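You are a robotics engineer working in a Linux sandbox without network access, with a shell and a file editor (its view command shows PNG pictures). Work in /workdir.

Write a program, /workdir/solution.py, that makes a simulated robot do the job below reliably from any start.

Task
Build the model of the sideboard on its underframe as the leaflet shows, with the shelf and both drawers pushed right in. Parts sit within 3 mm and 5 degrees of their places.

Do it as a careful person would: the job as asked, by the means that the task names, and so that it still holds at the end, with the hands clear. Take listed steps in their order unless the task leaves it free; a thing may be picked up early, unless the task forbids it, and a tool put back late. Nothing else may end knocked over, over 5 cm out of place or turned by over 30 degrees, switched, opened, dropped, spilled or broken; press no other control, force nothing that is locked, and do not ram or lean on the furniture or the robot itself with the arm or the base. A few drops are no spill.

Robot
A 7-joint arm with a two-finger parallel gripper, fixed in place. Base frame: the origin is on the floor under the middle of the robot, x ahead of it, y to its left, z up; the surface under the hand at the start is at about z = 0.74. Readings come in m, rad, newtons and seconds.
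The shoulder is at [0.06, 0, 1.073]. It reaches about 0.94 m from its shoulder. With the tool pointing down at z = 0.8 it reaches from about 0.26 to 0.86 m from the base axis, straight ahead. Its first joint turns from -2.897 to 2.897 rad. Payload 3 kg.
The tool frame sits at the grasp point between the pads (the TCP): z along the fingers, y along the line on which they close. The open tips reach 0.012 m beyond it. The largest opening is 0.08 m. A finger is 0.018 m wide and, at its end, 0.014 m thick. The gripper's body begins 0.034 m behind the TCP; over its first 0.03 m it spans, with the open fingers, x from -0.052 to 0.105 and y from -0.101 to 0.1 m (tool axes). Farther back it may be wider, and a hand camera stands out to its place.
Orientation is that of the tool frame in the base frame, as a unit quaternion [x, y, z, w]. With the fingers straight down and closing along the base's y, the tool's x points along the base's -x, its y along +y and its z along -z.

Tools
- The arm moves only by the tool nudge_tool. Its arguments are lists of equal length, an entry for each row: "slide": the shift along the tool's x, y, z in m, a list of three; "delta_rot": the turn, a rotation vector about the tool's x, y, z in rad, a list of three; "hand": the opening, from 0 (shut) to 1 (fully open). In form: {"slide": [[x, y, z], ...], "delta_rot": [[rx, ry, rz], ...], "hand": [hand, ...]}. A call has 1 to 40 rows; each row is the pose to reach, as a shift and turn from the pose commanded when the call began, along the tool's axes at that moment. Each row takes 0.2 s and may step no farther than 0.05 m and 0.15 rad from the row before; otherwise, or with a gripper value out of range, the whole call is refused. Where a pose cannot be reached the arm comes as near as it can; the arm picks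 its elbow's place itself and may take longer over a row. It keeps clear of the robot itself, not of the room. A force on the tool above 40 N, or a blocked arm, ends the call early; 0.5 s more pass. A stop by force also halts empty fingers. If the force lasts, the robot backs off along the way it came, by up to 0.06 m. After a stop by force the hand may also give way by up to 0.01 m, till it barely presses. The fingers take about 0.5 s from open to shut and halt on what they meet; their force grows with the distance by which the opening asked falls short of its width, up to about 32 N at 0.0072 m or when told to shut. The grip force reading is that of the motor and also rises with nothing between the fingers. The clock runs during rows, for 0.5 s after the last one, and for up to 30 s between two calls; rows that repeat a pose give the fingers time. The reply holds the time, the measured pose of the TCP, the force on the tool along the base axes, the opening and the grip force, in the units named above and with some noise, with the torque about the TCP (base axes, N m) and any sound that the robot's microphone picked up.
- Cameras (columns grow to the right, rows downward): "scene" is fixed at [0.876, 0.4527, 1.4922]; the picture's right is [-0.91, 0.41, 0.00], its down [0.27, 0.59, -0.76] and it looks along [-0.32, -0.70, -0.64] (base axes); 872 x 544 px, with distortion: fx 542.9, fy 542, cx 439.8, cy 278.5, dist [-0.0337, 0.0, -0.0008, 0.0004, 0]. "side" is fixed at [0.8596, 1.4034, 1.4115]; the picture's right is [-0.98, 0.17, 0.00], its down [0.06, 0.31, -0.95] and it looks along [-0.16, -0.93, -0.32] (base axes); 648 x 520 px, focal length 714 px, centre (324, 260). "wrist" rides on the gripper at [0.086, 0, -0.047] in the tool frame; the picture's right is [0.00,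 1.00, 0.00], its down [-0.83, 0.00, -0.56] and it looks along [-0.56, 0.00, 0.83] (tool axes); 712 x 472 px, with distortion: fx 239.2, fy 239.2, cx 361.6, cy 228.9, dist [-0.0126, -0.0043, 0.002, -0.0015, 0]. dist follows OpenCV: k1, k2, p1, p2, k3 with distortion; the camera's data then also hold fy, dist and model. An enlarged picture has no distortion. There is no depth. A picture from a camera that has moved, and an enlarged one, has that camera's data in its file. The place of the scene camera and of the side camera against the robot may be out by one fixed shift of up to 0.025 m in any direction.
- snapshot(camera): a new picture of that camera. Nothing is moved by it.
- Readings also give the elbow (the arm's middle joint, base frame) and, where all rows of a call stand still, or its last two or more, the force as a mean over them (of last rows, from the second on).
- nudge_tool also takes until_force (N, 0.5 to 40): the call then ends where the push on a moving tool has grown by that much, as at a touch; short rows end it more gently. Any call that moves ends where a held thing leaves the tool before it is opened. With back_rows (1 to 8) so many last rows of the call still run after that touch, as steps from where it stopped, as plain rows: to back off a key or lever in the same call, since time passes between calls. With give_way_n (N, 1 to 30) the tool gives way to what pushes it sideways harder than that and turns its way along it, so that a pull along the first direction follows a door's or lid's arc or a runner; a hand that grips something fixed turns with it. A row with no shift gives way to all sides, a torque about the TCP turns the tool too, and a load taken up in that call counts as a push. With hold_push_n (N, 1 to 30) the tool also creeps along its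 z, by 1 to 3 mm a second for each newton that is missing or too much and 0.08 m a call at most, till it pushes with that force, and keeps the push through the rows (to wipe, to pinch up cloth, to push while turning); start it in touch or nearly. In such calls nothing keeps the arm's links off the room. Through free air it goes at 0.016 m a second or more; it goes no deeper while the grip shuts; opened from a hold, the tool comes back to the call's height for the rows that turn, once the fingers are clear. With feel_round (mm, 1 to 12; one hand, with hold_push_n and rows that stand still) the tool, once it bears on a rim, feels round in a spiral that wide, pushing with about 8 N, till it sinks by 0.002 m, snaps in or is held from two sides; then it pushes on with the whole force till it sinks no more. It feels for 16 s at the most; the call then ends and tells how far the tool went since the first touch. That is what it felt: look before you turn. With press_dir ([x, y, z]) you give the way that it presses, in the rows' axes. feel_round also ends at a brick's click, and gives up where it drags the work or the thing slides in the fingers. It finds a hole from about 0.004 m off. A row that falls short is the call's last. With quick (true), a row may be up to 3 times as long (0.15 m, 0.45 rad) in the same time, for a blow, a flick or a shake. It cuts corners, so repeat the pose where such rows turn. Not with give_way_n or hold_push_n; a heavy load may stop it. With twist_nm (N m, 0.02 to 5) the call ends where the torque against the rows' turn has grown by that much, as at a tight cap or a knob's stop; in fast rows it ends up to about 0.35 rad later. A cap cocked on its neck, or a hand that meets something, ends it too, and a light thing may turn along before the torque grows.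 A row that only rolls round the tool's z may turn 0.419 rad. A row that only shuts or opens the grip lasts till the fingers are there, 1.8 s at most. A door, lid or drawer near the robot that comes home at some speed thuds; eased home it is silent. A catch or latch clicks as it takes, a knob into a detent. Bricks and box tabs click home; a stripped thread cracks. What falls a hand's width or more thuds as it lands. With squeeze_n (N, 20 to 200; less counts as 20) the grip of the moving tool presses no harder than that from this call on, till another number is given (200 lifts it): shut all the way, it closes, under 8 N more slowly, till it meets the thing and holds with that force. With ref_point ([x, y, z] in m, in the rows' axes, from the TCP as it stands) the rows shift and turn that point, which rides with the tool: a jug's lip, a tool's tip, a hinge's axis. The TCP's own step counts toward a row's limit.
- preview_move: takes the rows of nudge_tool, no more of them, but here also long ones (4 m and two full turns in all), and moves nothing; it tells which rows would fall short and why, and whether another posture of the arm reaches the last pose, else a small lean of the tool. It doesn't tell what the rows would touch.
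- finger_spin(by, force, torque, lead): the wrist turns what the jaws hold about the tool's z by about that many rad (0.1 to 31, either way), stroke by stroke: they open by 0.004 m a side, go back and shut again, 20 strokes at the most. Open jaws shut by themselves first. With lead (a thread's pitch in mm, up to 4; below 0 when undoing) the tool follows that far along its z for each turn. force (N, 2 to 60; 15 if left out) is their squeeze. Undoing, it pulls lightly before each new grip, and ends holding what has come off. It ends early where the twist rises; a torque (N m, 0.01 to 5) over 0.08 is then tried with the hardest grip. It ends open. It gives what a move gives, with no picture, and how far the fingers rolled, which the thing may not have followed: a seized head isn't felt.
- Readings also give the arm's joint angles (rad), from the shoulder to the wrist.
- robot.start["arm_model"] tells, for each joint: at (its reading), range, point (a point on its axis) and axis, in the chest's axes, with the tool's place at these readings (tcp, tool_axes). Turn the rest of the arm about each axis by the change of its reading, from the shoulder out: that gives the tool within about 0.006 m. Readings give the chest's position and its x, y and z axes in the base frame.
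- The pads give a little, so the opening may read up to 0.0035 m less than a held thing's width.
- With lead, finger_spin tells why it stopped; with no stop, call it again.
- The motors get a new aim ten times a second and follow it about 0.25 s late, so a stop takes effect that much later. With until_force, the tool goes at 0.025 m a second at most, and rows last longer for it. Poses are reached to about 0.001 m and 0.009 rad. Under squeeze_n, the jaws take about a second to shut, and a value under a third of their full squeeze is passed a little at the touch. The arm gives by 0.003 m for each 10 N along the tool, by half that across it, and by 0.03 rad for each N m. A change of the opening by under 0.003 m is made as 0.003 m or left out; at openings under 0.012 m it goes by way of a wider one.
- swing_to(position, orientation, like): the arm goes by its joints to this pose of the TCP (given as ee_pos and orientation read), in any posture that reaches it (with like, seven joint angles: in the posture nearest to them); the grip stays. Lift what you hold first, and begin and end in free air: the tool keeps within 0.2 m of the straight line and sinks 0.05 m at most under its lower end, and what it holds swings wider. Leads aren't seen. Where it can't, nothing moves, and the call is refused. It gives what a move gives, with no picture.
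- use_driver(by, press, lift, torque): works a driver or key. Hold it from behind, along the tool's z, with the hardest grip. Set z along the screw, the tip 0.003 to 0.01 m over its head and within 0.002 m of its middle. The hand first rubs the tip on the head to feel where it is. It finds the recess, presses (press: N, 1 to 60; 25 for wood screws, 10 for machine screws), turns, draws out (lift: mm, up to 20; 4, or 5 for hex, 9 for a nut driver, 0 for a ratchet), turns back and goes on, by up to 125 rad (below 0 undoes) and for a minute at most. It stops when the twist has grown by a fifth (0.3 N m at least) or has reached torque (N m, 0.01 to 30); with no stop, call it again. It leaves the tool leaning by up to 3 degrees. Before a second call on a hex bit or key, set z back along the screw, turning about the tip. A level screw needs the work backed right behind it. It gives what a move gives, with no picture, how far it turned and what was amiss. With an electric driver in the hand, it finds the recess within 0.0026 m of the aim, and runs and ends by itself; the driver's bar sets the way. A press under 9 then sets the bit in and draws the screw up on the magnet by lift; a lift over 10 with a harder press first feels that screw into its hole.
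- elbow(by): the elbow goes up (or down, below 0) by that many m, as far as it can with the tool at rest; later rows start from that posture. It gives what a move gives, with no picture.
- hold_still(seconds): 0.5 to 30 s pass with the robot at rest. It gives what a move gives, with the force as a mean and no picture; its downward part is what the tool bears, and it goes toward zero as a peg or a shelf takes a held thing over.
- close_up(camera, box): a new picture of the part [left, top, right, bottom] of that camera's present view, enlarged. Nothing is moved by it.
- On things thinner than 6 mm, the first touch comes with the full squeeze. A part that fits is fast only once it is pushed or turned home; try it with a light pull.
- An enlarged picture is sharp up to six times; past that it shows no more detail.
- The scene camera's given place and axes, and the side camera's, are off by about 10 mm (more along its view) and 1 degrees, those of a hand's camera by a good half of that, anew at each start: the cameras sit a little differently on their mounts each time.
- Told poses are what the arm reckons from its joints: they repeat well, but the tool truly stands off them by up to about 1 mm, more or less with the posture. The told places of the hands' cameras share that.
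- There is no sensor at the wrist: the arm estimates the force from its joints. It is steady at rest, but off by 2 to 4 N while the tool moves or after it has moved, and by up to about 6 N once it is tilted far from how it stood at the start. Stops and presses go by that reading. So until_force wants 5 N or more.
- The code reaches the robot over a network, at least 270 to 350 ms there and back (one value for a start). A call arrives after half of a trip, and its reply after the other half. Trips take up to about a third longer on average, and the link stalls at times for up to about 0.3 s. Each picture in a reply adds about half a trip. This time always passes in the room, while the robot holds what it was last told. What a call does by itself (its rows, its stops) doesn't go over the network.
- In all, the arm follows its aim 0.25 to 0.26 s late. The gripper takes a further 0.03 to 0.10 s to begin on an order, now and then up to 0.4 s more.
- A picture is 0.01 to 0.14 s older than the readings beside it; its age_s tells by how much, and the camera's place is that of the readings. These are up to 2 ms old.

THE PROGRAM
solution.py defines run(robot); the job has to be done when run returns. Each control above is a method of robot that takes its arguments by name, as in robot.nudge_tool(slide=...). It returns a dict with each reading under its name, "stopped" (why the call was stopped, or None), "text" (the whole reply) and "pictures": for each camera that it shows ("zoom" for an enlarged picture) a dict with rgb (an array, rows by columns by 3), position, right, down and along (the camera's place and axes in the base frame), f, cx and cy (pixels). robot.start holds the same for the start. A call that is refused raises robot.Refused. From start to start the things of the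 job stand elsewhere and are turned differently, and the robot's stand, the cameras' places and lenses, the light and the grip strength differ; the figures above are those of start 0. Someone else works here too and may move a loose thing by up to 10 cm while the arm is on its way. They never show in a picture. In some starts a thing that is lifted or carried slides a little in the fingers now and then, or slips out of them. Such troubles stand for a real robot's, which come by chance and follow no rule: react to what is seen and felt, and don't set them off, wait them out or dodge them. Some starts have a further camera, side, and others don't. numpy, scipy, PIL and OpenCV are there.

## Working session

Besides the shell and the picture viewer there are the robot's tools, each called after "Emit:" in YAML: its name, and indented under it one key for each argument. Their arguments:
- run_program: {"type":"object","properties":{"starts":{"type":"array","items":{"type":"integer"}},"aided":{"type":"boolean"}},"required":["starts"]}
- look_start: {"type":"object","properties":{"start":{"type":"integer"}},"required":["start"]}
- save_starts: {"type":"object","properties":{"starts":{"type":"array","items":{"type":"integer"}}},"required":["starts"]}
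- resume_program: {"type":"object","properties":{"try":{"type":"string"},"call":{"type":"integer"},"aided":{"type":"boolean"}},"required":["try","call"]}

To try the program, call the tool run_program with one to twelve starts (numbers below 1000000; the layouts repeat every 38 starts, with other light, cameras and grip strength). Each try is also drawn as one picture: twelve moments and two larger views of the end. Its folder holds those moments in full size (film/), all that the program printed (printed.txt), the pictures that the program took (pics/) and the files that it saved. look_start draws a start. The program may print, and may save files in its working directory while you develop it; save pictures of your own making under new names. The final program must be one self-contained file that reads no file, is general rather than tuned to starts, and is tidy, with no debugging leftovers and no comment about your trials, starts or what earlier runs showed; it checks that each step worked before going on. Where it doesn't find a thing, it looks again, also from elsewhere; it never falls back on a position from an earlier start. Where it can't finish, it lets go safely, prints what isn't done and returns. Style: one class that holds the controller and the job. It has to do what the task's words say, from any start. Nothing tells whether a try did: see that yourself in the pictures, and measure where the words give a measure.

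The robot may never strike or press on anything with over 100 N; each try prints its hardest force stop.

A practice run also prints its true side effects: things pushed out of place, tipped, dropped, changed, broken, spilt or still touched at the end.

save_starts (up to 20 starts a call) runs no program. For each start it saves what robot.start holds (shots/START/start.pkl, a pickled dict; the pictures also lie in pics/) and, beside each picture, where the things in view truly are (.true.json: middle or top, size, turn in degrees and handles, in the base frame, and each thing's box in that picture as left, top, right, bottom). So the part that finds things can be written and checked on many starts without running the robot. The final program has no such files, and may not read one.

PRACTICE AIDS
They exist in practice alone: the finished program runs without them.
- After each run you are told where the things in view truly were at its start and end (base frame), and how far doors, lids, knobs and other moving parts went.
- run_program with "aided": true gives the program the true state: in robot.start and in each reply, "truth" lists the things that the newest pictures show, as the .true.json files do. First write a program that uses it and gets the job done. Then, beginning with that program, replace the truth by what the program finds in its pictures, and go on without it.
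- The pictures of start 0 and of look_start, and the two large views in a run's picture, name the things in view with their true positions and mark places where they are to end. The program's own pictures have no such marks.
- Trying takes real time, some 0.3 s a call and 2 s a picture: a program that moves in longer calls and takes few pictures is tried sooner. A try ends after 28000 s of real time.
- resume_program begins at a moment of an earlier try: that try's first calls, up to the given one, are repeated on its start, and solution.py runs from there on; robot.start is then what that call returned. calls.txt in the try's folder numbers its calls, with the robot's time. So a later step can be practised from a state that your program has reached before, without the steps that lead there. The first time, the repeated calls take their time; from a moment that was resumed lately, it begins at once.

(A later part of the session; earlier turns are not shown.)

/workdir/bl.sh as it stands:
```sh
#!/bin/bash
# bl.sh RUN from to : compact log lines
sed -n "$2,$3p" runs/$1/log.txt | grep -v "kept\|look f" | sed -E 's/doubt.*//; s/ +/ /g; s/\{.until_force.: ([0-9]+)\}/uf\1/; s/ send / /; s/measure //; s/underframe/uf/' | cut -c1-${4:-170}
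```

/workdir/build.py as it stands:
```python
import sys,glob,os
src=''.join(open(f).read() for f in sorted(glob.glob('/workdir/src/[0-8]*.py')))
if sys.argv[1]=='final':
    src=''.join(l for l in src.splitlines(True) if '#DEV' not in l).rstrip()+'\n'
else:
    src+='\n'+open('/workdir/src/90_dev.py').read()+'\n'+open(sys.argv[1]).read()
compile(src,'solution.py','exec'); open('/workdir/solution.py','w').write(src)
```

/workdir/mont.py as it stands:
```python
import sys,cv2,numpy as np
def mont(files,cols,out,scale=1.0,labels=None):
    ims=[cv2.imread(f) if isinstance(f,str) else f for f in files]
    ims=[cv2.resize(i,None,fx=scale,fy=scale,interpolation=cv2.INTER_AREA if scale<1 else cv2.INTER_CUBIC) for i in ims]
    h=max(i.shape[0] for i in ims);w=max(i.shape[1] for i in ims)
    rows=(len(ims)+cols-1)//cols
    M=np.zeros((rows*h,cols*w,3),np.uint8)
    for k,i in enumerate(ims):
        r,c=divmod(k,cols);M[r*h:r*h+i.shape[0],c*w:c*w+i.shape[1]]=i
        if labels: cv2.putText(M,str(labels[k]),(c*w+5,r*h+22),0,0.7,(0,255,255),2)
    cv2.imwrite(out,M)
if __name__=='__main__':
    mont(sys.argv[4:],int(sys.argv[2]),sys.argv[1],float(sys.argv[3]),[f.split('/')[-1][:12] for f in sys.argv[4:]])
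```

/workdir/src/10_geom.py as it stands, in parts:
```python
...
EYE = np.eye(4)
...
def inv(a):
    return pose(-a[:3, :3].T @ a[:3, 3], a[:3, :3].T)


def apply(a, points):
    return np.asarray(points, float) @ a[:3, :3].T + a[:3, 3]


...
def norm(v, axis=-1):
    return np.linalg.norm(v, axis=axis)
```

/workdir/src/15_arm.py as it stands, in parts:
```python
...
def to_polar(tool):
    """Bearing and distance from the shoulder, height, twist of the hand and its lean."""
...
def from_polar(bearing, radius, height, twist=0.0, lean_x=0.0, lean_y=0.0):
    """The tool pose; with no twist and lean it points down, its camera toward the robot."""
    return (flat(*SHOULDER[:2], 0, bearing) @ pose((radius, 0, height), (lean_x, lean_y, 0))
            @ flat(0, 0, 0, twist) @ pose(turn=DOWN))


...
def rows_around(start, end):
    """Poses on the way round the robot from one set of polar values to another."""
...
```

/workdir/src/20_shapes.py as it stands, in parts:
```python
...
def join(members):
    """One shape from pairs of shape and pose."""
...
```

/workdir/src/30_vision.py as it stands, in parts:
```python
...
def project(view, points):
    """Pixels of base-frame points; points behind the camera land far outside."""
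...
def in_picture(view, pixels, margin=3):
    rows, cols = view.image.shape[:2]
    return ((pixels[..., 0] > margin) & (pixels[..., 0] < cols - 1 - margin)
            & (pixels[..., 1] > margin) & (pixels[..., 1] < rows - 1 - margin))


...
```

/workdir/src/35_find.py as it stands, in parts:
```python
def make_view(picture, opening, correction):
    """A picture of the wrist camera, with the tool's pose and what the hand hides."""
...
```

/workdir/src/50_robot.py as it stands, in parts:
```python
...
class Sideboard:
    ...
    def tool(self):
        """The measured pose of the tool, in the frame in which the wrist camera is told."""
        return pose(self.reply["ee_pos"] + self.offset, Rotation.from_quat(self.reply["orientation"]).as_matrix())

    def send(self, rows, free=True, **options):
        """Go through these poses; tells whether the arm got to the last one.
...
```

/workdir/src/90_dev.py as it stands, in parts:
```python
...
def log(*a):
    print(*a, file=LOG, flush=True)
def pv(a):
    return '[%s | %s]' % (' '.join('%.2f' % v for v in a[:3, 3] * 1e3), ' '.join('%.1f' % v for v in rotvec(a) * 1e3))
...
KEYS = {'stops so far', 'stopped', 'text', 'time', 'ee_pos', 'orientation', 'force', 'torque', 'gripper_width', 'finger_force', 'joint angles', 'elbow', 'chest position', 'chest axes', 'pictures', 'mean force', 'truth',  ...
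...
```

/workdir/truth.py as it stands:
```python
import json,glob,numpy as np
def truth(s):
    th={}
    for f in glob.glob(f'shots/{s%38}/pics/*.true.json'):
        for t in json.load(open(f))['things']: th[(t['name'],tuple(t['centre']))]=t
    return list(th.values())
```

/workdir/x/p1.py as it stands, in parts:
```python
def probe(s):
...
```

```bash
cd /workdir; for s in 5 7; do n=$(grep -n "STEP 17" runs/026_start$s/log.txt | cut -d: -f1); echo == $s; ./bl.sh 026_start$s $n $((n+48)) 170 | grep -v "sup \|{'" | head -22; done; echo == 6; ./bl.sh 026_start6 1 200 400 | tail -12 | head -9;  echo == 12; n=$(grep -n "shelf level" runs/026_start12/log.txt | cut -d: -f1); ./bl.sh 026_start12 $((n-3)) $((n+26)) 170
```

```text
== 5
STEP 17 upper drawer
MOUNT drawer effort 11.99 polar [-0.41 0.65 0.78 -1.62 -0.49 0.02]
NOTE unwind [-1.698, 1.028, 1.127, 2.372, -1.494, 0.323, 0.068]
 421 t782 n12 err [0.38 0.28 0.31 | 1.9 0.5 -2.1] F[-0.2, 0.4, -0.7] q-2.0,0.8,1.9,2.2,-0.7,1.3,-0.2 w80.0 
 423 t791 n17 err [0.75 0.02 -0.16 | -0.3 -0.9 -1.8] F[1.5, -0.6, 0.2] q-0.4,0.6,-0.2,1.8,0.1,0.7,-1.7 w80.0 
 425 t793 n4 err [-0.58 0.05 0.06 | -2.8 -0.9 -1.4] F[1.1, 0.6, -0.4] q-0.4,0.7,-0.1,1.8,0.1,0.6,-1.7 w80.0 
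 426 t796 n8 uf9 err [-0.18 -0.15 -0.56 | -2.8 -0.9 -1.4] F[0.6, 0.4, -0.4] q-0.4,0.8,-0.1,1.8,0.1,0.6,-1.7 w80.0 
 427 t798 n1 err [-0.03 -0.11 -0.31 | -2.1 -0.7 -1.0] F[0.41, 0.57, -0.58] q-0.4,0.8,-0.1,1.8,0.1,0.6,-1.7 w69.0 
 428 t800 n6 err [-0.53 -0.11 0.29 | -4.8 -0.0 -1.0] F[0.2, 1.7, -1.9] q-0.4,0.6,-0.2,1.8,0.1,0.7,-1.7 w69.0 
 430 t807 n25 err [1.14 -0.68 36.67 | 12.8 5.9 -4.6] F[1.5, 1.0, 0.7] q-0.4,0.5,-0.0,2.0,0.0,0.7,-3.2 w69.0 [159.09 -130.32 76.59 | -5.1 14.4 -943.1] stopped in row 25: t
NOTE unwind [-0.431, 0.492, -0.028, 1.998, 0.037, 0.656, -3.163]
 431 t810 n11 err [-0.60 1.91 -0.79 | -7.3 3.8 -3.9] F[0.6, 0.3, -1.3] q-0.4,-0.2,-0.0,2.3,-0.0,1.1,-3.1 w69.0 [55.22 -205.67 306.60 | -7.5 -4.2 -947.1] 
 434 t823 n31 err [0.34 0.52 36.17 | 7.6 1.0 -4.6] F[-0.4, 0.2, -0.3] q-0.3,0.5,-0.1,2.0,0.1,0.6,-3.2 w69.0 [157.88 -130.42 75.91 | 0.0 8.9 -943.2] stopped in row 10: the
 436 t825 n20 uf7 err [0.62 0.80 75.64 | 8.4 -5.1 1.1] F[0.4, 0.9, 1.9] q-0.3,0.5,-0.1,2.0,0.1,0.6,-3.2 w69.0 [157.92 -129.98 75.55 | 6.4 9.7 -937.4] stopped in row 3: th
 437 t826 n1 err [-0.20 -0.10 0.20 | -1.0 4.4 -4.3] F[0.13, 0.94, 2.34] q-0.3,0.5,-0.1,2.0,0.1,0.6,-3.2 w80.0 
 438 t828 n6 err [0.20 0.60 -0.50 | -6.0 9.6 -4.3] F[-0.6, -0.8, 0.1] q-0.3,0.4,-0.1,2.0,0.1,0.8,-3.2 w80.0 
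MOUNT drawer effort 0.00 polar [-0.46 0.54 0.78 0. 0. -0.49]
 440 t836 n26 err [0.18 -0.13 -0.13 | -3.8 6.1 -3.3] F[-0.2, -1.6, 1.5] q-0.3,0.4,0.1,2.2,1.8,-0.1,-1.7 w80.0 
 442 t838 n4 err [0.01 -0.47 -0.09 | -3.1 5.5 5.0] F[-0.8, -2.1, 1.4] q-0.0,0.6,-0.2,2.1,2.2,-0.0,-1.9 w80.0 
 443 t840 n7 uf9 err [0.11 -0.17 -0.18 | -1.3 4.5 -3.0] F[-0.3, -1.3, 1.9] q0.0,0.6,-0.3,2.1,2.3,0.0,-1.9 w80.0 
 444 t842 n1 err [-0.01 -0.14 -0.15 | -1.1 3.7 -2.5] F[-0.43, -1.32, 1.8] q0.0,0.6,-0.3,2.1,2.3,0.0,-1.9 w69.0 
 445 t844 n6 err [-0.41 0.06 0.45 | -1.1 3.7 -2.5] F[0.7, -1.7, 0.5] q-0.1,0.5,-0.1,2.1,2.0,-0.1,-1.8 w69.0 [158.56 -127.21 50.34 | 0.6 -2.7 -985.6] 
== 7
STEP 17 upper drawer
MOUNT drawer effort 13.87 polar [-0.44 0.57 0.78 3.88 -0.33 0.36]
NOTE unwind [-1.754, -0.538, 1.785, 2.716, 2.19, 0.538, -1.955]
 409 t758 n11 err [1.49 -0.35 -0.65 | -0.2 8.0 -3.2] F[2.2, 2.3, 0.0] q-1.6,-0.7,1.2,2.2,0.6,1.3,-0.7 w80.0 
 411 t765 n13 err [-0.33 0.11 46.62 | 6.5 5.0 6.8] F[0.1, 0.5, -0.2] q-0.1,0.2,-0.4,2.4,0.8,0.4,-1.6 w80.0 stopped in row 13: the force on the tool passed its limit at 40
NOTE unwind [-0.126, 0.202, -0.387, 2.403, 0.846, 0.443, -1.553]
 412 t768 n11 err [0.03 0.90 0.65 | -2.0 -0.3 -2.6] F[1.3, 1.9, -1.7] q0.0,-0.2,-0.5,2.3,-0.1,1.1,-0.7 w80.0 
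 414 t773 n14 err [-0.43 0.71 48.82 | 7.8 1.2 2.8] F[1.1, 1.5, 0.7] q-0.3,0.2,-0.2,2.4,0.8,0.4,-1.5 w80.0 stopped in row 14: the force on the tool passed its limit at 40 
END real 1366
== 6
 front 0.53
CK 21 surveyed real 132
STEP 0 back bottom board
MOUNT bottom board effort 0.09 polar [-0.48 0.45 0.75 1.18 0. -0. ]
 22 t75 n16 err [0.47 0.30 0.23 | -2.5 -1.3 2.8] F[-0.4, -0.7, -0.6] q-0.6,0.2,0.1,2.6,-0.0,0.4,-1.1 w51.9 
 bottom board+ sup 0.94 n528 d [0.81 0.37 0.14 | -0.5 2.2 0.1] 
 24 t77 n4 err [0.41 -0.52 0.45 | -0.6 -2.6 0.8] F[-0.1, -0.3, 0.1] q-0.5,0.4,0.0,2.5,-0.1,0.2,-1.1 w51.9 
 25 t79 n6 uf9 err [0.81 0.48 0.02 | -0.6 -2.6 0.8] F[-1.0, 0.0, 0.6] q-0.5,0.4,0.0,2.5,-0.1,0.2,-1.1 w51.9 
 26 t81 n1 err [0.56 0.39 0.12 | -0.5 -2.2 0.6] F[-1.1, 0.09, 0.8] q-0.5,0.4,0.0,2.5,-0.1,0.2,-1.1 w44.1 
== 12
 hold sup 0.76 w396 d(tool) [-1.51 -0.45 -1.25 | 2.6 26.7 -1.6] 
CK 346 shelf level real 1097
 347 t654 n9 err [-0.12 -0.59 0.11 | -1.2 1.7 1.8] F[0.4, -0.7, 0.2] q-1.5,0.3,0.6,2.7,0.6,-0.1,-0.9 w74.6 [39.42 -64.50 89.26 | 1208.4 1208.1 -1206.7] 
 hold sup 0.85 w465 d(tool) [-0.18 -0.10 -0.07 | 1.6 3.3 -1.0] 
 uf+ sup 0.77 n802 d [-0.24 -0.61 0.44 | 0.1 0.3 1.1] 
 349 t656 n4 err [0.23 0.14 0.50 | -1.0 5.6 1.1] F[-0.5, -0.9, -1.9] q-1.4,0.3,0.6,2.7,0.6,-0.1,-0.9 w74.6 [38.68 -51.66 89.71 | 1207.4 1203.8 -1207.2] 
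 hold sup 0.82 w449 d(tool) [-0.02 -0.03 0.03 | 0.7 0.3 -0.4] 
 uf+ sup 0.77 n829 d [0.02 0.06 -0.00 | -0.3 -0.0 0.7] 
 351 t658 n2 err [0.58 0.02 -0.06 | -0.3 -2.7 1.6] F[-0.4, -0.3, 0.2] q-1.4,0.3,0.6,2.7,0.6,-0.1,-0.9 w74.6 [38.53 -47.29 89.61 | 1209.2 1212.7 -1207.9] 
 352 t660 n5 err [-0.38 0.35 0.02 | 1.2 -3.2 3.8] F[-2.4, 0.5, 0.7] q-1.4,0.3,0.5,2.6,0.6,-0.1,-0.8 w74.6 [38.66 -41.26 89.66 | 1206.4 1214.5 -1207.7] 
 hold sup 0.82 w484 d(tool) [17.59 0.10 2.97 | 0.4 232.3 -0.4] 
 uf+ sup 0.67 n825 d [-0.09 0.12 0.09 | 0.4 -0.5 -1.9] 
 SLIDE at 0.0 0.0 shove 0.0 held 31.4
 355 t663 n4 err [-0.13 0.28 -0.02 | 1.3 -2.0 4.8] F[-1.8, 0.6, -1.0] q-1.9,0.5,1.0,2.7,0.4,-0.4,-0.9 w74.6 [38.53 -52.01 90.44 | 1205.2 1213.8 -1206.9] 
 hold sup 0.80 w485 d(tool) [15.54 -0.02 10.05 | -0.2 208.4 0.2] 
 uf+ sup 0.62 n1164 d [0.12 0.43 -0.61 | -7.9 -0.8 -3.4] 
 357 t665 n3 err [-3.09 2.04 -6.92 | 40.9 59.8 -0.1] F[-2.2, -0.7, -0.5] q-1.9,0.5,0.9,2.8,0.1,-0.6,-0.7 w74.6 [39.27 -53.90 79.54 | 1157.0 1153.9 -1240.7] MISS
 {'out of reach, approached as far as the arm can': 'row 2 (row 2: joint 6 at its end (1 is at the shoulder); short by 0.008 m and 0.07 rad)'}
 358 t666 n3 err [-2.89 1.84 -5.82 | 44.1 61.4 -0.8] F[-1.5, 0.6, -1.1] q-1.9,0.5,0.8,2.8,0.0,-0.6,-0.6 w74.6 [39.30 -53.75 80.47 | 1154.3 1152.3 -1243.9] MISS
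 {'out of reach, approached as far as the arm can': 'row 1 (row 1: joint 6 at its end (1 is at the shoulder); short by 0.007 m and 0.087 rad)'}
```

```bash
cd /workdir; grep -A3 "^ 26 \|^  26 " runs/026_start6/log.txt | cut -c1-700; n=$(grep -n "shelf level" runs/026_start12/log.txt | cut -d: -f1); sed -n "$n,$((n+30))p" runs/026_start12/log.txt | grep "kept\|hold"; python3 mont.py /tmp/m.png 3 0.72 runs/026_start12/fit0350.jpg runs/026_start12/fit0353.jpg runs/026_start7/pics/$(ls runs/026_start7/pics | grep png | tail -1); for s in 4 8 11; do grep -B4 LOST runs/026_start$s/log.txt | cut -c1-330; done
```

```text
  26 t81 send n1  err [0.56 0.39 0.12 | -0.5 -2.2 0.6] F[-1.1, 0.09, 0.8] q-0.5,0.4,0.0,2.5,-0.1,0.2,-1.1 w44.1  
LOST time: 82.3 / ee_pos: [0.4572, -0.2062, 0.8013] / orientation: [-0.341, 0.94, 0.002, -0.001] / force: [-1.1, -0.3, -0.1] / torque: [-0.03, -0.1, 0.02] / gripper_width: 0.0 / finger_force: 27.1 / joint angles: [-0.555, 0.291, 0.065, 2.555, -0.058, 0.298, -1.134] / elbow: [0.2071, -0.0851, 1.352] / joints allow a turn about the tool's z of: [4.014, -3.316] / chest position: [0.0, 0.0003, 1.0732] / chest axes: [[1.0, 0.0, 0.0001], [0.0, 1.0, -0.0001], [-0.0001, 0.0001, 1.0]] / stopped in row 5: the held thing left the tool; the commanded pose is now the measured one stopped in row 5: the held thing left the tool; the commanded pose is now the measured one
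CK 27 lost real 164
  28 look f239 off [-0.15 0.18 -0.24 | -1.0 -0.5 0.3]
     kept 0.85 w465 [-0.18 -0.10 -0.07 | 1.6 3.3 -1.0]
     hold sup 0.85 w465 d(tool) [-0.18 -0.10 -0.07 | 1.6 3.3 -1.0] doubt [0.16 0.21 0.11 1.15 0.84 1.34]
     kept 0.82 w450 [-0.02 -0.03 0.03 | 0.7 0.3 -0.4]
     hold sup 0.82 w449 d(tool) [-0.02 -0.03 0.03 | 0.7 0.3 -0.4] doubt [0.15 0.19 0.11 1.15 0.84 1.34]
     kept 0.66 w276 [0.06 0.08 0.08 | -0.5 -1.1 0.4]
     hold sup 0.82 w484 d(tool) [17.59 0.10 2.97 | 0.4 232.3 -0.4] doubt [0.45 0.21 0.25 1.06 1.19 1.38]
     kept 0.53 w205 [-0.01 -0.45 0.11 | -0.9 4.4 0.9]
     hold sup 0.80 w485 d(tool) [15.54 -0.02 10.05 | -0.2 208.4 0.2] doubt [0.4  0.23 0.33 1.18 1.19 1.27]
  44 t116 send n6  err [0.28 -0.18 -0.01 | 1.5 2.4 -1.0] F[0.0, -1.8, -2.2] q0.3,0.7,1.0,2.3,-1.0,0.7,-0.2 w43.7  
  45 look f239 off [-0.26 0.17 -0.27 | -1.0 0.4 -0.1]
     kept 0.87 w2348 [-0.20 0.49 0.12 | 0.1 -0.2 -0.6]
     hold sup 0.87 w2347 d(tool) [-0.20 0.49 0.12 | 0.1 -0.2 -0.6] doubt [0.02 0.03 0.04 1.44 0.52 0.41]
LOST time: 119.2 / ee_pos: [0.3854, 0.4067, 0.8524] / orientation: [0.941, -0.339, -0.005, -0.002] / force: [0.2, -1.1, -1.4] / torque: [0.1, -0.07, 0.01] / gripper_width: 0.0 / finger_force: 28.6 / joint angles: [-0.276, 0.716, 1.143, 2.255, -0.956, 0.806, -0.922] / elbow: [0.305, 0.0092, 1.289] / joints allow a turn about the 
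  46 t117 send n6  err [-0.40 0.77 -0.03 | 1.0 -0.3 -1.1] F[-0.4, 0.7, -1.9] q-0.7,0.2,0.1,2.6,-0.1,0.3,1.0 w43.9  
  47 look f239 off [0.10 0.01 0.00 | 1.2 -1.2 1.3]
     kept 0.83 w2626 [0.37 0.09 0.39 | 0.4 0.3 -2.0]
     hold sup 0.83 w2625 d(tool) [0.37 0.09 0.39 | 0.4 0.3 -2.0] doubt [0.02 0.03 0.03 1.36 0.3  0.42]
LOST time: 125.3 / ee_pos: [0.5064, 0.0138, 0.8495] / orientation: [0.771, -0.637, 0.0, 0.003] / force: [-1.0, 0.3, -0.2] / torque: [0.06, -0.14, 0.06] / gripper_width: 0.0 / finger_force: 22.9 / joint angles: [-0.353, 0.157, 0.361, 2.574, -0.143, 0.428, -1.627] / elbow: [0.188, -0.016, 1.373] / joints allow a turn about the too
  84 t183 send n6  err [-0.36 0.12 0.52 | -0.6 -1.5 0.4] F[-0.5, -0.2, -1.8] q0.5,0.9,0.5,1.3,-0.4,1.1,-0.4 w6.5  
  85 look f239 off [-0.11 -0.14 0.09 | -0.0 1.0 0.8]
     kept 0.79 w642 [0.09 0.42 0.46 | 1.5 -0.5 0.4]
     hold sup 0.79 w642 d(tool) [0.09 0.42 0.46 | 1.5 -0.5 0.4] doubt [0.09 0.05 0.08 0.77 1.21 1.14]
LOST time: 187.8 / ee_pos: [0.4276, 0.2002, 0.9465] / orientation: [-0.284, 0.959, 0.002, -0.003] / force: [-1.6, 0.6, -1.5] / torque: [0.07, -0.29, -0.01] / gripper_width: 0.0 / finger_force: 25.7 / joint angles: [-0.059, -0.211, 0.572, 2.632, 0.185, 0.703, -0.216] / elbow: [0.064, 0.045, 1.397] / joints allow a turn about the 
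```

View /tmp/m.png

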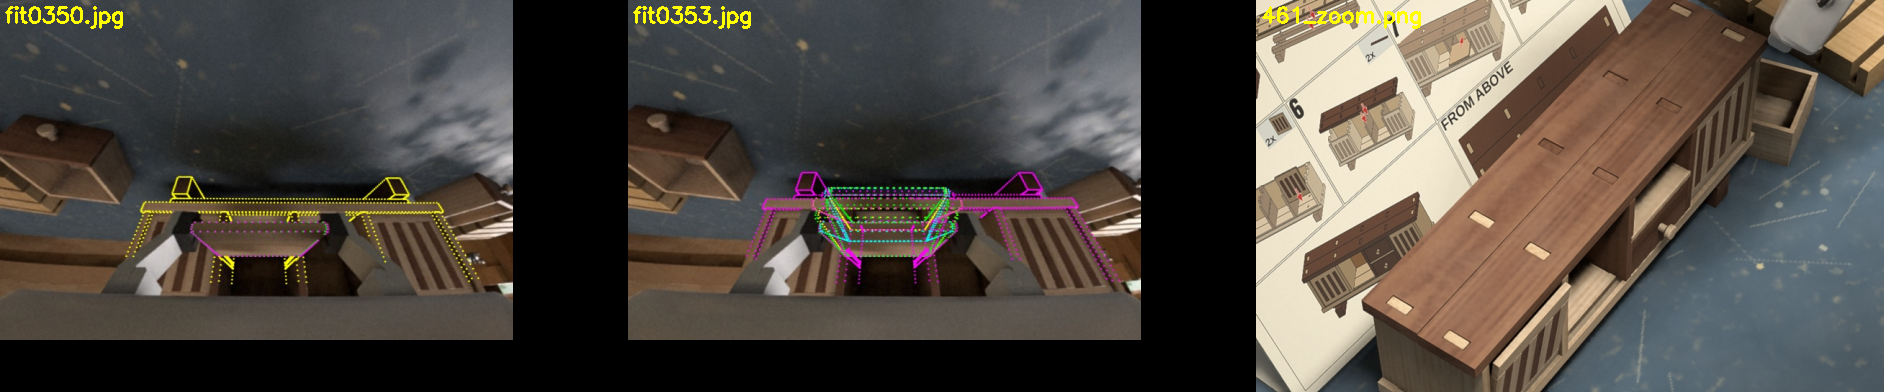

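```bash
cd /workdir; python3 - <<'EOF'
import glob,re,numpy as np
for d in sorted(glob.glob('runs/026_*')):
    step='';o=[];n=0
    for l in open(d+'/log.txt'):
        if l.startswith('STEP'): step=l.split()[1]
        if l.startswith('MOUNT'): n+=1
        m=re.search(r'hold sup (\S+) .*d\(tool\) \[(.*?)\]',l)
        if m:
            v=np.array(m[2].replace('|','').split(),float)
            if np.abs(v[:3]).max()>2 or np.abs(v[3:]).max()>30: o.append(f's{step} hold {m[1]} {v[[0,2,4]]}')
        m=re.search(r'measure (.*?)\+ sup (\S+) .* d \[(.*?)\]',l)
        if m:
            v=np.array(m[3].replace('|','').split(),float)
            if float(m[2])<0.58 or np.abs(v[:3]).max()>3: o.append(f's{step} {m[1]} {m[2]} {v[[0,1,5]]}')
    print(d[9:],n,'; '.join(o)[:600])
EOF
grep -c LOST runs/0[12]*/log.txt | grep -v ":0" | tr '\n' ' '
```

```text
start1 17 s8 hold 0.79 [  0.46  17.25 -10.8 ]; s15 hold 0.69 [-7.8   0.08 51.6 ]; s15 underframe 0.71 [ 0.14  3.72 18.9 ]; s15 underframe 0.76 [ 0.1   3.95 19.4 ]
start10 17 s15 hold 0.85 [-5.23 -0.51 41.7 ]; s15 underframe 0.67 [-1.33  3.11 -8.6 ]; s15 underframe 0.74 [-1.16  3.06 -6.6 ]
start11 4 
start12 16 s15 hold 0.82 [ 17.59   2.97 232.3 ]; s15 hold 0.80 [ 15.54  10.05 208.4 ]; s15 hold 0.71 [ 12.94   3.5  -67.5 ]; s15 underframe 0.54 [-0.03 -0.1  -0.8 ]; s15 underframe 0.53 [-0.17  0.61  4.5 ]; s15 hold 0.67 [ 6.81  3.66 96.3 ]; s15 hold 0.69 [  6.62  -2.42 145.9 ]
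start29 18 s13 hold 0.87 [0.09 2.89 1.5 ]; s15 hold 0.84 [-2.54 -2.43 58.5 ]; s15 underframe 0.63 [  1.71   3.71 -23.4 ]; s15 underframe 0.74 [-1.11 -3.12 22.9 ]
start3 18 s15 hold 0.85 [-2.54 -3.28 65.  ]
start33 17 s1 bottom board 0.22 [ 2.52  4.64 23.3 ]
start4 2 
start5 20 s15 hold 0.81 [-5.65 -0.55 47.8 ]; s17 drawer 0.90 [ -3.47   2.83 -44.1 ]
start6 1 
start7 18 s15 hold 0.84 [-5.08  0.71 31.6 ]
start8 2 
runs/026_start11/log.txt:1 runs/026_start4/log.txt:1 runs/026_start6/log.txt:1 runs/026_start8/log.txt:1 
```

```bash
cd /workdir; cp -r src old/src_026; cat > src/17_joints.py <<'EOF'
def make_arm(start):
    model = {name: np.array(values) for name, values in start["arm_model"].items()}
    chest = np.array(start["chest position"])
    return SimpleNamespace(at=model["at"], ends=model["range"].T, points=model["point"] + chest,
                           axes=model["axis"] / norm(model["axis"])[:, None], tcp=model["tcp"] + chest,
                           turn=Rotation.from_matrix(model["tool_axes"].T))


def arm_at(arm, postures):
    """For rows of joint angles: the tool's place and turn, and the points and axes of the joints."""
    turn, shift = Rotation.identity(len(postures)), np.zeros((len(postures), 3))
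    points, axes = [], []
    for point, axis, angles in zip(arm.points, arm.axes, (postures - arm.at).T):
        points.append(turn.apply(point) + shift)
        axes.append(turn.apply(axis))
        turn = turn * Rotation.from_rotvec(np.outer(angles, axis))
        shift = points[-1] - turn.apply(point)
    return turn.apply(arm.tcp) + shift, turn * arm.turn, np.stack(points, 1), np.stack(axes, 1)


def follow(arm, postures, tool):
    """Bring each posture to the tool pose by the least turns of its joints.

    Gives the new postures, how far they miss, the way in which each can swivel with the tool at rest, and the joints' points.
    """
    for _ in range(4):
        place, turn, points, axes = arm_at(arm, postures)
        miss = np.c_[tool[:3, 3] - place, 0.2 * (Rotation.from_matrix(tool[:3, :3]) * turn.inv()).as_rotvec()]
        slopes = np.concatenate([np.cross(axes, place[:, None] - points), 0.2 * axes], 2)
        inverse = slopes @ np.linalg.inv(slopes.transpose(0, 2, 1) @ slopes + 1e-5 * np.eye(6))
        postures = postures + np.clip(np.einsum("njk,nk->nj", inverse, miss), -0.4, 0.4)
    idle = np.eye(7) - inverse @ slopes.transpose(0, 2, 1)
    swivel = idle[np.arange(len(idle)), norm(idle).argmax(1)]
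    return postures, norm(miss), swivel / norm(swivel)[:, None], points


EOF
cat > x/p4.py <<'EOF'
def main(s):
    arm=make_arm(s.robot.start); D=[]
    def q(): return np.array(s.reply['joint angles'])
    def go(*p):
        g=from_polar(*p); rows=rows_around(to_polar(s.aim),to_polar(g))
        for k in range(0,len(rows),6):
            q0,a=q(),s.aim; ok=s.send(rows[k:k+6]); D.append(('rows',q0,a,rows[k:k+6],q(),ok,s.tool()))
            if not ok: log([v for k,v in s.reply.items() if k not in KEYS]); break
    def sw(step):
        p,_,n,_=follow(arm,q()[None],s.aim); n=n*np.sign(n[0,2]); like=follow(arm,p+n*step,s.aim)[0][0]; t=s.reply['time']; q0=q()
        try: s.reply=s.robot.swing_to(position=s.aim[:3,3].tolist(),orientation=Rotation.from_matrix(s.aim[:3,:3]).as_quat().tolist(),like=like.tolist())
        except s.robot.Refused as e: log('refused',e,like); return
        log('swing',step,'dt %.1f'%(s.reply['time']-t),'from',q0,'like',like,'off',q()-like,pv(inv(s.aim)@s.tool()),[v for k,v in s.reply.items() if k not in KEYS])
    go(-0.5,0.42,1.08); go(0.3,0.55,1.02,1.5); go(-1.0,0.6,1.02,-1.5); go(-0.3,0.38,1.02,2.5)
    for st in (0.3,0.3,0.5,0.8,-0.5): sw(st)
    go(-0.3,0.33,0.95,0,0,-0.3); go(-0.3,0.31,0.85,0,0,-0.49)
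    for st in (0.3,-0.3,-0.3,0.3): sw(st)
    go(-0.3,0.33,0.9,0,0,-0.49); go(-0.3,0.38,1.02,0); go(0.3,0.3,1.02,1.5); go(0.3,0.24,1.02,1.5)
    for st in (0.4,0.4): sw(st)
    go(0.3,0.235,0.83,1.5); go(0.3,0.235,0.9,1.5); go(0.3,0.4,1.02,0); go(-0.6,0.5,1.05,-1,0.7,0); go(-0.6,0.5,1.05,1,-0.7,0); go(0,0.5,1.05,3,0,0.6)
    pickle.dump((s.robot.start['arm_model'],D),open('probe.pkl','wb'))
EOF
python3 build.py x/p4.py; python3 -c "import scipy;print(scipy.__version__)"
```

```text
1.16.1
```

Emit:
run_program:
  starts: [33]

```text
start 33: the program ran to its end; ended at 90 s after 52 calls; force stops 0; side effects: none; picture: runs/027_start33/film.png
truly, at the start (base frame, m): model underframe middle [0.479, -0.161, 0.762], turned -95.0 degrees; bottom board middle [0.373, 0.054, 0.746], turned -87.0 degrees; top board middle [0.282, 0.073, 0.746], turned -88.0 degrees; bottom board middle [0.365, -0.329, 0.746], turned 89.0 degrees; top board middle [0.28, -0.327, 0.746], turned -85.0 degrees; upright middle [0.599, 0.215, 0.801], turned 169.0 degrees; upright middle [0.634, 0.208, 0.801], turned 169.0 degrees; grooved upright middle [0.531, 0.228, 0.801], turned 169.0 degrees; grooved upright middle [0.565, 0.221, 0.801], turned 169.0 degrees; upright middle [0.668, 0.201, 0.801], turned 169.0 degrees; wide back panel middle [0.56, -0.549, 0.795], turned -98.0 degrees; narrow back panel middle [0.595, -0.554, 0.795], turned -98.0 degrees; narrow back panel middle [0.63, -0.558, 0.795], turned -98.0 degrees; wide back panel middle [0.665, -0.563, 0.795], turned -98.0 degrees; striped model door middle [0.491, -0.54, 0.795], turned -98.0 degrees; striped model door middle [0.526, -0.544, 0.795], turned -98.0 degrees
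truly, at the end (base frame, m): model underframe middle [0.479, -0.161, 0.762], turned -95.0 degrees; bottom board middle [0.373, 0.054, 0.746], turned -87.0 degrees; top board middle [0.282, 0.073, 0.746], turned -88.0 degrees; bottom board middle [0.365, -0.329, 0.746], turned 89.0 degrees; top board middle [0.28, -0.327, 0.746], turned -85.0 degrees; upright middle [0.599, 0.215, 0.801], turned 169.0 degrees; upright middle [0.634, 0.208, 0.801], turned 169.0 degrees; grooved upright middle [0.531, 0.228, 0.801], turned 169.0 degrees; grooved upright middle [0.565, 0.221, 0.801], turned 169.0 degrees; upright middle [0.668, 0.201, 0.801], turned 169.0 degrees; wide back panel middle [0.56, -0.549, 0.795], turned -98.0 degrees; narrow back panel middle [0.595, -0.554, 0.795], turned -98.0 degrees; narrow back panel middle [0.63, -0.558, 0.795], turned -98.0 degrees; wide back panel middle [0.665, -0.563, 0.795], turned -98.0 degrees; striped model door middle [0.491, -0.54, 0.795], turned -98.0 degrees; striped model door middle [0.526, -0.544, 0.795], turned -98.0 degrees
```

```bash
cd /workdir; grep -v " send " runs/027_start33/log.txt | cut -c1-330 | head -30; cat > /tmp/t.py <<'EOF'
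import sys; sys.path.insert(0,'/workdir')
from dev import *
m,D=pickle.load(open('runs/027_start33/probe.pkl','rb')); arm=make_arm({'arm_model':m,'chest position':[0,0,1.0731]})
for _,q0,a,rows,q1,ok,T in D:
    p=q0[None]
    for r in rows: p,miss,n,_=follow(arm,p,r)
    n=n[0]*np.sign(n[0,2]); print(int(ok),q1,'off along swivel %.2f rest %.2f'%((q1-p[0])@n,norm((q1-p[0])-n*((q1-p[0])@n))),'moved %.2f'%norm(q1-q0),'fk %.1f'%(norm(arm_at(arm,q1[None])[0][0]-T[:3,3])*1e3))
EOF
python3 /tmp/t.py
```

```text
swing 0.3 dt 1.3 from [-0.15 -0.46 -0.14  2.67 -0.08  0.92 -2.44] like [-0.35 -0.45  0.05  2.67  0.02  0.92 -2.52] off [ 0.01  0.   -0.01 -0.   -0.01  0.    0.  ] [0.40 0.10 -0.42 | 0.9 1.5 -0.6] []
swing 0.3 dt 1.4 from [-0.34 -0.45  0.04  2.67  0.02  0.92 -2.52] like [-0.53 -0.46  0.23  2.67  0.13  0.93 -2.6 ] off [ 0.06  0.01 -0.06 -0.   -0.03 -0.    0.02] [0.40 0.10 -0.42 | 0.9 1.5 -0.6] []
swing 0.5 dt 1.5 from [-0.47 -0.46  0.17  2.67  0.09  0.93 -2.57] like [-0.78 -0.51  0.48  2.66  0.28  0.95 -2.72] off [ 0.07  0.02 -0.07  0.   -0.04 -0.01  0.03] [-0.62 -0.53 -0.12 | -0.0 -0.3 -0.6] []
swing 0.8 dt 1.6 from [-0.71 -0.49  0.41  2.67  0.23  0.94 -2.68] like [-1.16 -0.66  0.84  2.64  0.55  1.05 -2.94] off [ 0.08  0.05 -0.07  0.   -0.07 -0.03  0.05] [0.26 -0.38 -0.62 | -0.0 -0.3 -1.5] []
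swing -0.5 dt 1.7 from [-1.08 -0.61  0.76  2.65  0.48  1.02 -2.88] like [-0.79 -0.51  0.49  2.66  0.28  0.95 -2.72] off [ 0.07  0.02 -0.07 -0.   -0.04 -0.01  0.03] [0.27 -0.74 -0.32 | -0.0 -0.3 -1.5] []
swing 0.3 dt 1.4 from [-1.35 -0.68  1.6   2.98  2.23  0.47 -1.51] like [-1.32 -0.86  1.66  3.02  2.2   0.62 -1.35] off [-0.    0.01 -0.    0.    0.01 -0.   -0.01] [0.32 -0.22 0.06 | -0.8 -4.1 2.5] []
swing -0.3 dt 1.4 from [-1.32 -0.85  1.66  3.02  2.21  0.62 -1.36] like [-1.35 -0.67  1.59  2.98  2.24  0.47 -1.52] off [ 0.    0.   -0.    0.    0.01 -0.   -0.01] [0.06 -0.28 -0.15 | 0.7 -4.4 0.1] []
swing -0.3 dt 1.3 from [-1.35 -0.67  1.59  2.98  2.25  0.47 -1.53] like [-1.38 -0.51  1.53  2.95  2.31  0.34 -1.72] off [ 0.01 -0.05  0.02  0.01 -0.02  0.04  0.05] [0.01 -0.16 -0.12 | 0.4 -6.3 0.1] []
swing 0.3 dt 1.3 from [-1.37 -0.55  1.55  2.96  2.29  0.38 -1.66] like [-1.34 -0.71  1.61  2.99  2.23  0.5  -1.48] off [-0.    0.01 -0.01 -0.    0.01 -0.01 -0.02] [0.08 -0.06 -0.04 | -0.8 -4.1 2.5] []
       {'out of reach, approached as far as the arm can': "row 1 (row 1: the arm would meet the robot's body; short by 0.012 m and 0.122 rad)"}
["row 1 (row 1: the arm would meet the robot's body; short by 0.012 m and 0.122 rad)"]
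       {'out of reach, approached as far as the arm can': "row 1 (row 1: the arm would meet the robot's body; short by 0.023 m and 0.122 rad)"}
["row 1 (row 1: the arm would meet the robot's body; short by 0.023 m and 0.122 rad)"]
refused it found no way there; nothing moved [-0.74 -1.    0.86  2.78  0.74  1.25 -1.74]
refused it found no way there; nothing moved [-0.74 -1.    0.86  2.78  0.74  1.25 -1.74]
       {'out of reach, approached as far as the arm can': "row 1 (row 1: the arm would meet the robot's body; short by 0.041 m and 0.105 rad)"}
["row 1 (row 1: the arm would meet the robot's body; short by 0.041 m and 0.105 rad)"]
       {'out of reach, approached as far as the arm can': "row 1 (row 1: the arm would meet the robot's body; short by 0.037 m and 0.122 rad)"}
["row 1 (row 1: the arm would meet the robot's body; short by 0.037 m and 0.122 rad)"]
END real 95
1 [-0.71 -0.41  0.2   2.46  0.09  1.08 -0.07] off along swivel -0.03 rest 0.01 moved 0.97 fk 0.9
1 [-0.48 -0.24  0.26  2.36  0.07  1.01 -0.58] off along swivel -0.02 rest 0.00 moved 0.60 fk 0.7
1 [-0.29 -0.07  0.35  2.24  0.03  0.97 -1.09] off along swivel -0.02 rest 0.01 moved 0.59 fk 1.2
1 [-0.16  0.07  0.46  2.13 -0.04  0.95 -1.47] off along swivel -0.02 rest 0.00 moved 0.47 fk 0.2
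1 [-0.26  0.09  0.3   2.1  -0.03  0.96 -0.9 ] off along swivel -0.01 rest 0.01 moved 0.61 fk 0.7
1 [-0.35  0.12  0.15  2.06 -0.02  0.97 -0.33] off along swivel -0.01 rest 0.00 moved 0.60 fk 0.9
1 [-0.54  0.14  0.09  2.02 -0.01  0.98  0.25] off along swivel 0.13 rest 0.01 moved 0.61 fk 0.6
1 [-0.62  0.17 -0.09  1.98  0.02  0.99  0.81] off along swivel -0.02 rest 0.01 moved 0.59 fk 0.8
1 [-0.7   0.2  -0.27  1.95  0.06  0.99  1.36] off along swivel -0.02 rest 0.01 moved 0.59 fk 0.7
1 [-0.72  0.21 -0.3   1.94  0.08  1.    1.45] off along swivel -0.00 rest 0.01 moved 0.10 fk 0.9
1 [-0.68  0.09 -0.2   2.09  0.02  0.95  0.77] off along swivel -0.01 rest 0.01 moved 0.71 fk 0.5
1 [-0.62 -0.02 -0.14  2.23 -0.01  0.92  0.08] off along swivel -0.02 rest 0.01 moved 0.72 fk 0.2
1 [-0.52 -0.13 -0.1   2.36 -0.02  0.91 -0.61] off along swivel -0.02 rest 0.00 moved 0.72 fk 0.7
1 [-0.45 -0.24 -0.05  2.48 -0.02  0.9  -1.31] off along swivel 0.07 rest 0.00 moved 0.73 fk 0.5
1 [-0.28 -0.37 -0.09  2.6  -0.05  0.91 -2.  ] off along swivel -0.02 rest 0.01 moved 0.73 fk 0.5
1 [-0.15 -0.46 -0.14  2.67 -0.08  0.92 -2.44] off along swivel -0.02 rest 0.01 moved 0.48 fk 1.1
1 [-0.81 -0.59  0.55  2.81  0.43  0.81 -1.98] off along swivel -0.02 rest 0.01 moved 0.78 fk 0.9
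1 [-0.89 -0.7   0.71  2.92  0.71  0.69 -1.32] off along swivel 0.02 rest 0.00 moved 0.76 fk 0.8
1 [-0.9  -0.77  0.87  3.02  1.03  0.59 -0.66] off along swivel -0.00 rest 0.01 moved 0.77 fk 0.7
1 [-1.35 -0.68  1.6   2.98  2.23  0.47 -1.51] off along swivel 0.75 rest 0.18 moved 1.72 fk 0.5
1 [-1.12 -0.67  1.29  3.    1.87  0.42 -1.25] off along swivel 0.05 rest 0.01 moved 0.59 fk 0.5
1 [-1.33 -0.8   0.98  2.62  0.7   1.15 -0.56] off along swivel 0.14 rest 0.01 moved 1.63 fk 0.8
1 [-0.98 -0.85  0.87  2.71  0.68  1.15 -1.11] off along swivel 0.00 rest 0.01 moved 0.67 fk 0.8
1 [-0.55 -0.85  0.7   2.81  0.56  1.13 -1.58] off along swivel -0.17 rest 0.01 moved 0.68 fk 0.7
0 [-0.54 -0.85  0.69  2.8   0.56  1.13 -1.59] off along swivel -0.00 rest 0.43 moved 0.01 fk 0.6
0 [-0.54 -0.85  0.69  2.8   0.56  1.13 -1.59] off along swivel -0.00 rest 0.66 moved 0.00 fk 0.6
0 [-0.54 -0.85  0.7   2.81  0.56  1.12 -1.59] off along swivel -0.10 rest 1.27 moved 0.01 fk 0.4
0 [-0.54 -0.85  0.7   2.81  0.56  1.12 -1.59] off along swivel -0.03 rest 0.77 moved 0.01 fk 0.2
1 [-0.76 -0.79  0.97  2.62  0.7   1.15 -0.83] off along swivel 0.00 rest 0.01 moved 0.87 fk 0.2
1 [-0.83 -0.79  1.06  2.57  0.75  1.16 -0.58] off along swivel 0.01 rest 0.01 moved 0.28 fk 0.6
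1 [-1.19 -0.58  1.04  2.45  0.77  1.21 -0.31] off along swivel -0.01 rest 0.01 moved 0.52 fk 0.5
1 [-1.52 -0.34  1.03  2.34  0.77  1.24  0.02] off along swivel 0.01 rest 0.00 moved 0.53 fk 0.5
1 [-1.68 -0.07  0.9   2.22  0.74  1.25  0.36] off along swivel -0.10 rest 0.01 moved 0.50 fk 0.5
1 [-1.7  -0.04  0.87  2.2   0.74  1.26  0.42] off along swivel -0.02 rest 0.01 moved 0.09 fk 0.8
1 [-1.7  -0.2   0.99  2.24  0.45  1.08 -0.02] off along swivel 0.08 rest 0.01 moved 0.60 fk 0.1
1 [-1.69 -0.26  1.11  2.26 -0.    0.99 -0.32] off along swivel 0.00 rest 0.00 moved 0.57 fk 0.2
1 [-1.85 -0.24  1.42  2.23 -0.52  1.12 -0.58] off along swivel 0.06 rest 0.00 moved 0.69 fk 0.5
1 [-1.69  0.15  1.46  2.09 -0.62  1.38 -1.06] off along swivel -0.10 rest 0.01 moved 0.70 fk 0.2
1 [-1.46  0.43  1.44  1.96 -0.63  1.6  -1.57] off along swivel 0.00 rest 0.00 moved 0.68 fk 0.6
1 [-1.26  0.66  1.45  1.82 -0.6   1.78 -2.07] off along swivel -0.02 rest 0.01 moved 0.63 fk 1.0
1 [-1.09  0.86  1.47  1.7  -0.57  1.93 -2.46] off along swivel 0.01 rest 0.00 moved 0.51 fk 0.3
```

```bash
cd /workdir; python3 mont.py /tmp/m.png 3 0.8 shots/0/pics/000_side.png shots/0/pics/000_scene.png runs/027_start33/film/$(ls runs/027_start33/film | sed -n 9p); ls shots/*/pics/*side.png | wc -l
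```

```text
38
```

View /tmp/m.png

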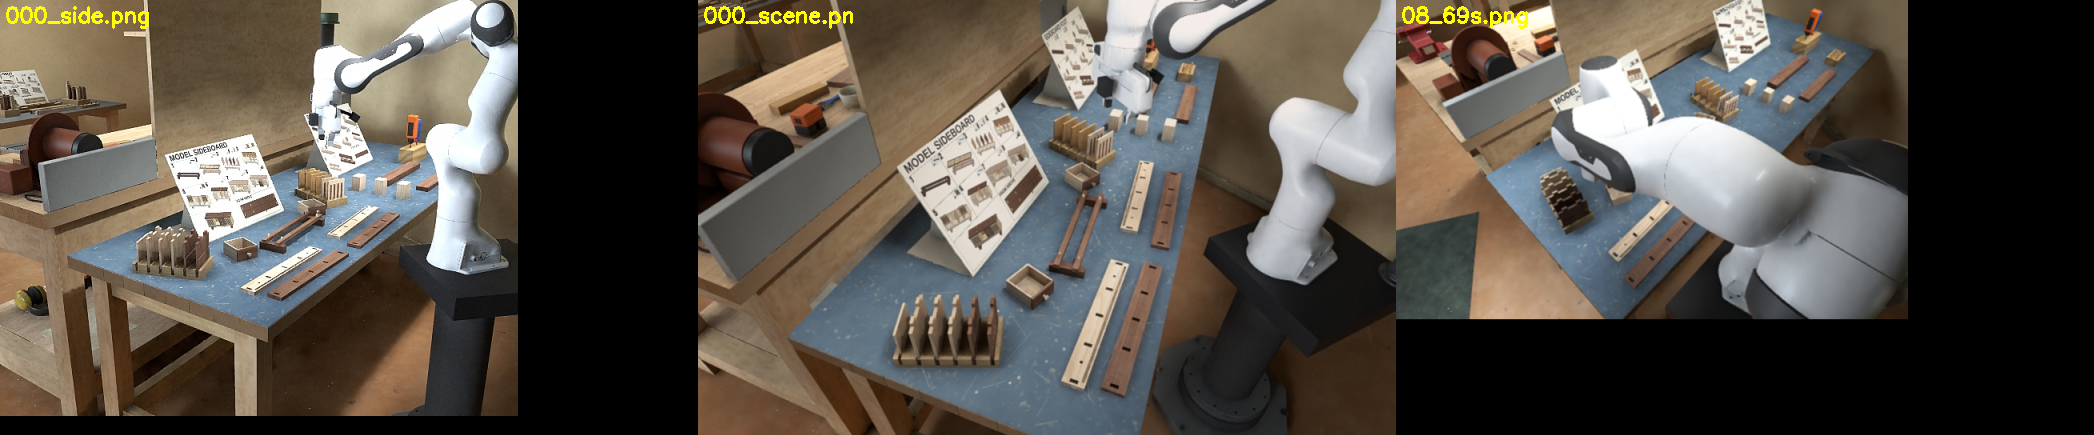

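```bash
cd /workdir; cat > /tmp/t.py <<'EOF'
import sys; sys.path.insert(0,'/workdir')
from dev import *
o=[]
for s in range(38):
    for cam,p in pickle.load(open(f'shots/{s}/start.pkl','rb'))['pictures'].items():
        if cam=='wrist': continue
        v=make_view(p,0.08,EYE); u=project(v,np.array([[-0.3,0.,0.74],[-0.25,0,1.0]]))
        if in_picture(v,u).all(): o.append((s,cam,v))
print([(s,c) for s,c,_ in o])
ims=[]
for s,c,v in o[::max(1,len(o)//4)][:4]:
    im=np.ascontiguousarray(v.image[...,::-1].clip(0,255).astype(np.uint8)); 
    for x in (-0.3,-0.2,-0.1):
        for y in (-0.2,-0.1,0,0.1,0.2):
            u=project(v,np.array([x,y,0.74])); cv2.circle(im,tuple(u.astype(int)),2,(0,255,0) if y==0 else (0,0,255) if y>0 else (255,255,0),-1)
    u=project(v,np.array([-0.15,0,0.9])).astype(int); x0=int(np.clip(u[0]-150,0,im.shape[1]-300)); ims.append(cv2.resize(im[:500,x0:x0+300],None,fx=1.3,fy=1.3))
cv2.imwrite('/tmp/m.png',np.hstack(ims))
EOF
python3 /tmp/t.py; grep -A1 "MISS" runs/026_start33/log.txt | grep "out of" | cut -c1-300;  grep -h "out of reach" runs/026_*/log.txt | sed -E 's/.*\(row [0-9]+: //; s/;.*//' | sort | uniq -c
```

```text
[(1, 'scene'), (5, 'scene'), (6, 'scene'), (9, 'scene'), (18, 'scene'), (19, 'scene'), (20, 'scene'), (23, 'scene'), (35, 'scene')]
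       {'out of reach, approached as far as the arm can': "row 25 (row 25: the arm would meet the robot's body; short by 0.047 m and 0.0 rad)"}
       {'out of reach, approached as far as the arm can': "row 19 (row 19: the arm would meet the robot's body; short by 0.014 m and 0.0 rad)"}
      1 joint 5, 6 at its end (1 is at the shoulder)
      9 joint 6 at its end (1 is at the shoulder)
      1 joint 7 at its end (1 is at the shoulder)
      2 the arm can't take that pose from this posture
      2 the arm would meet the robot's body
```

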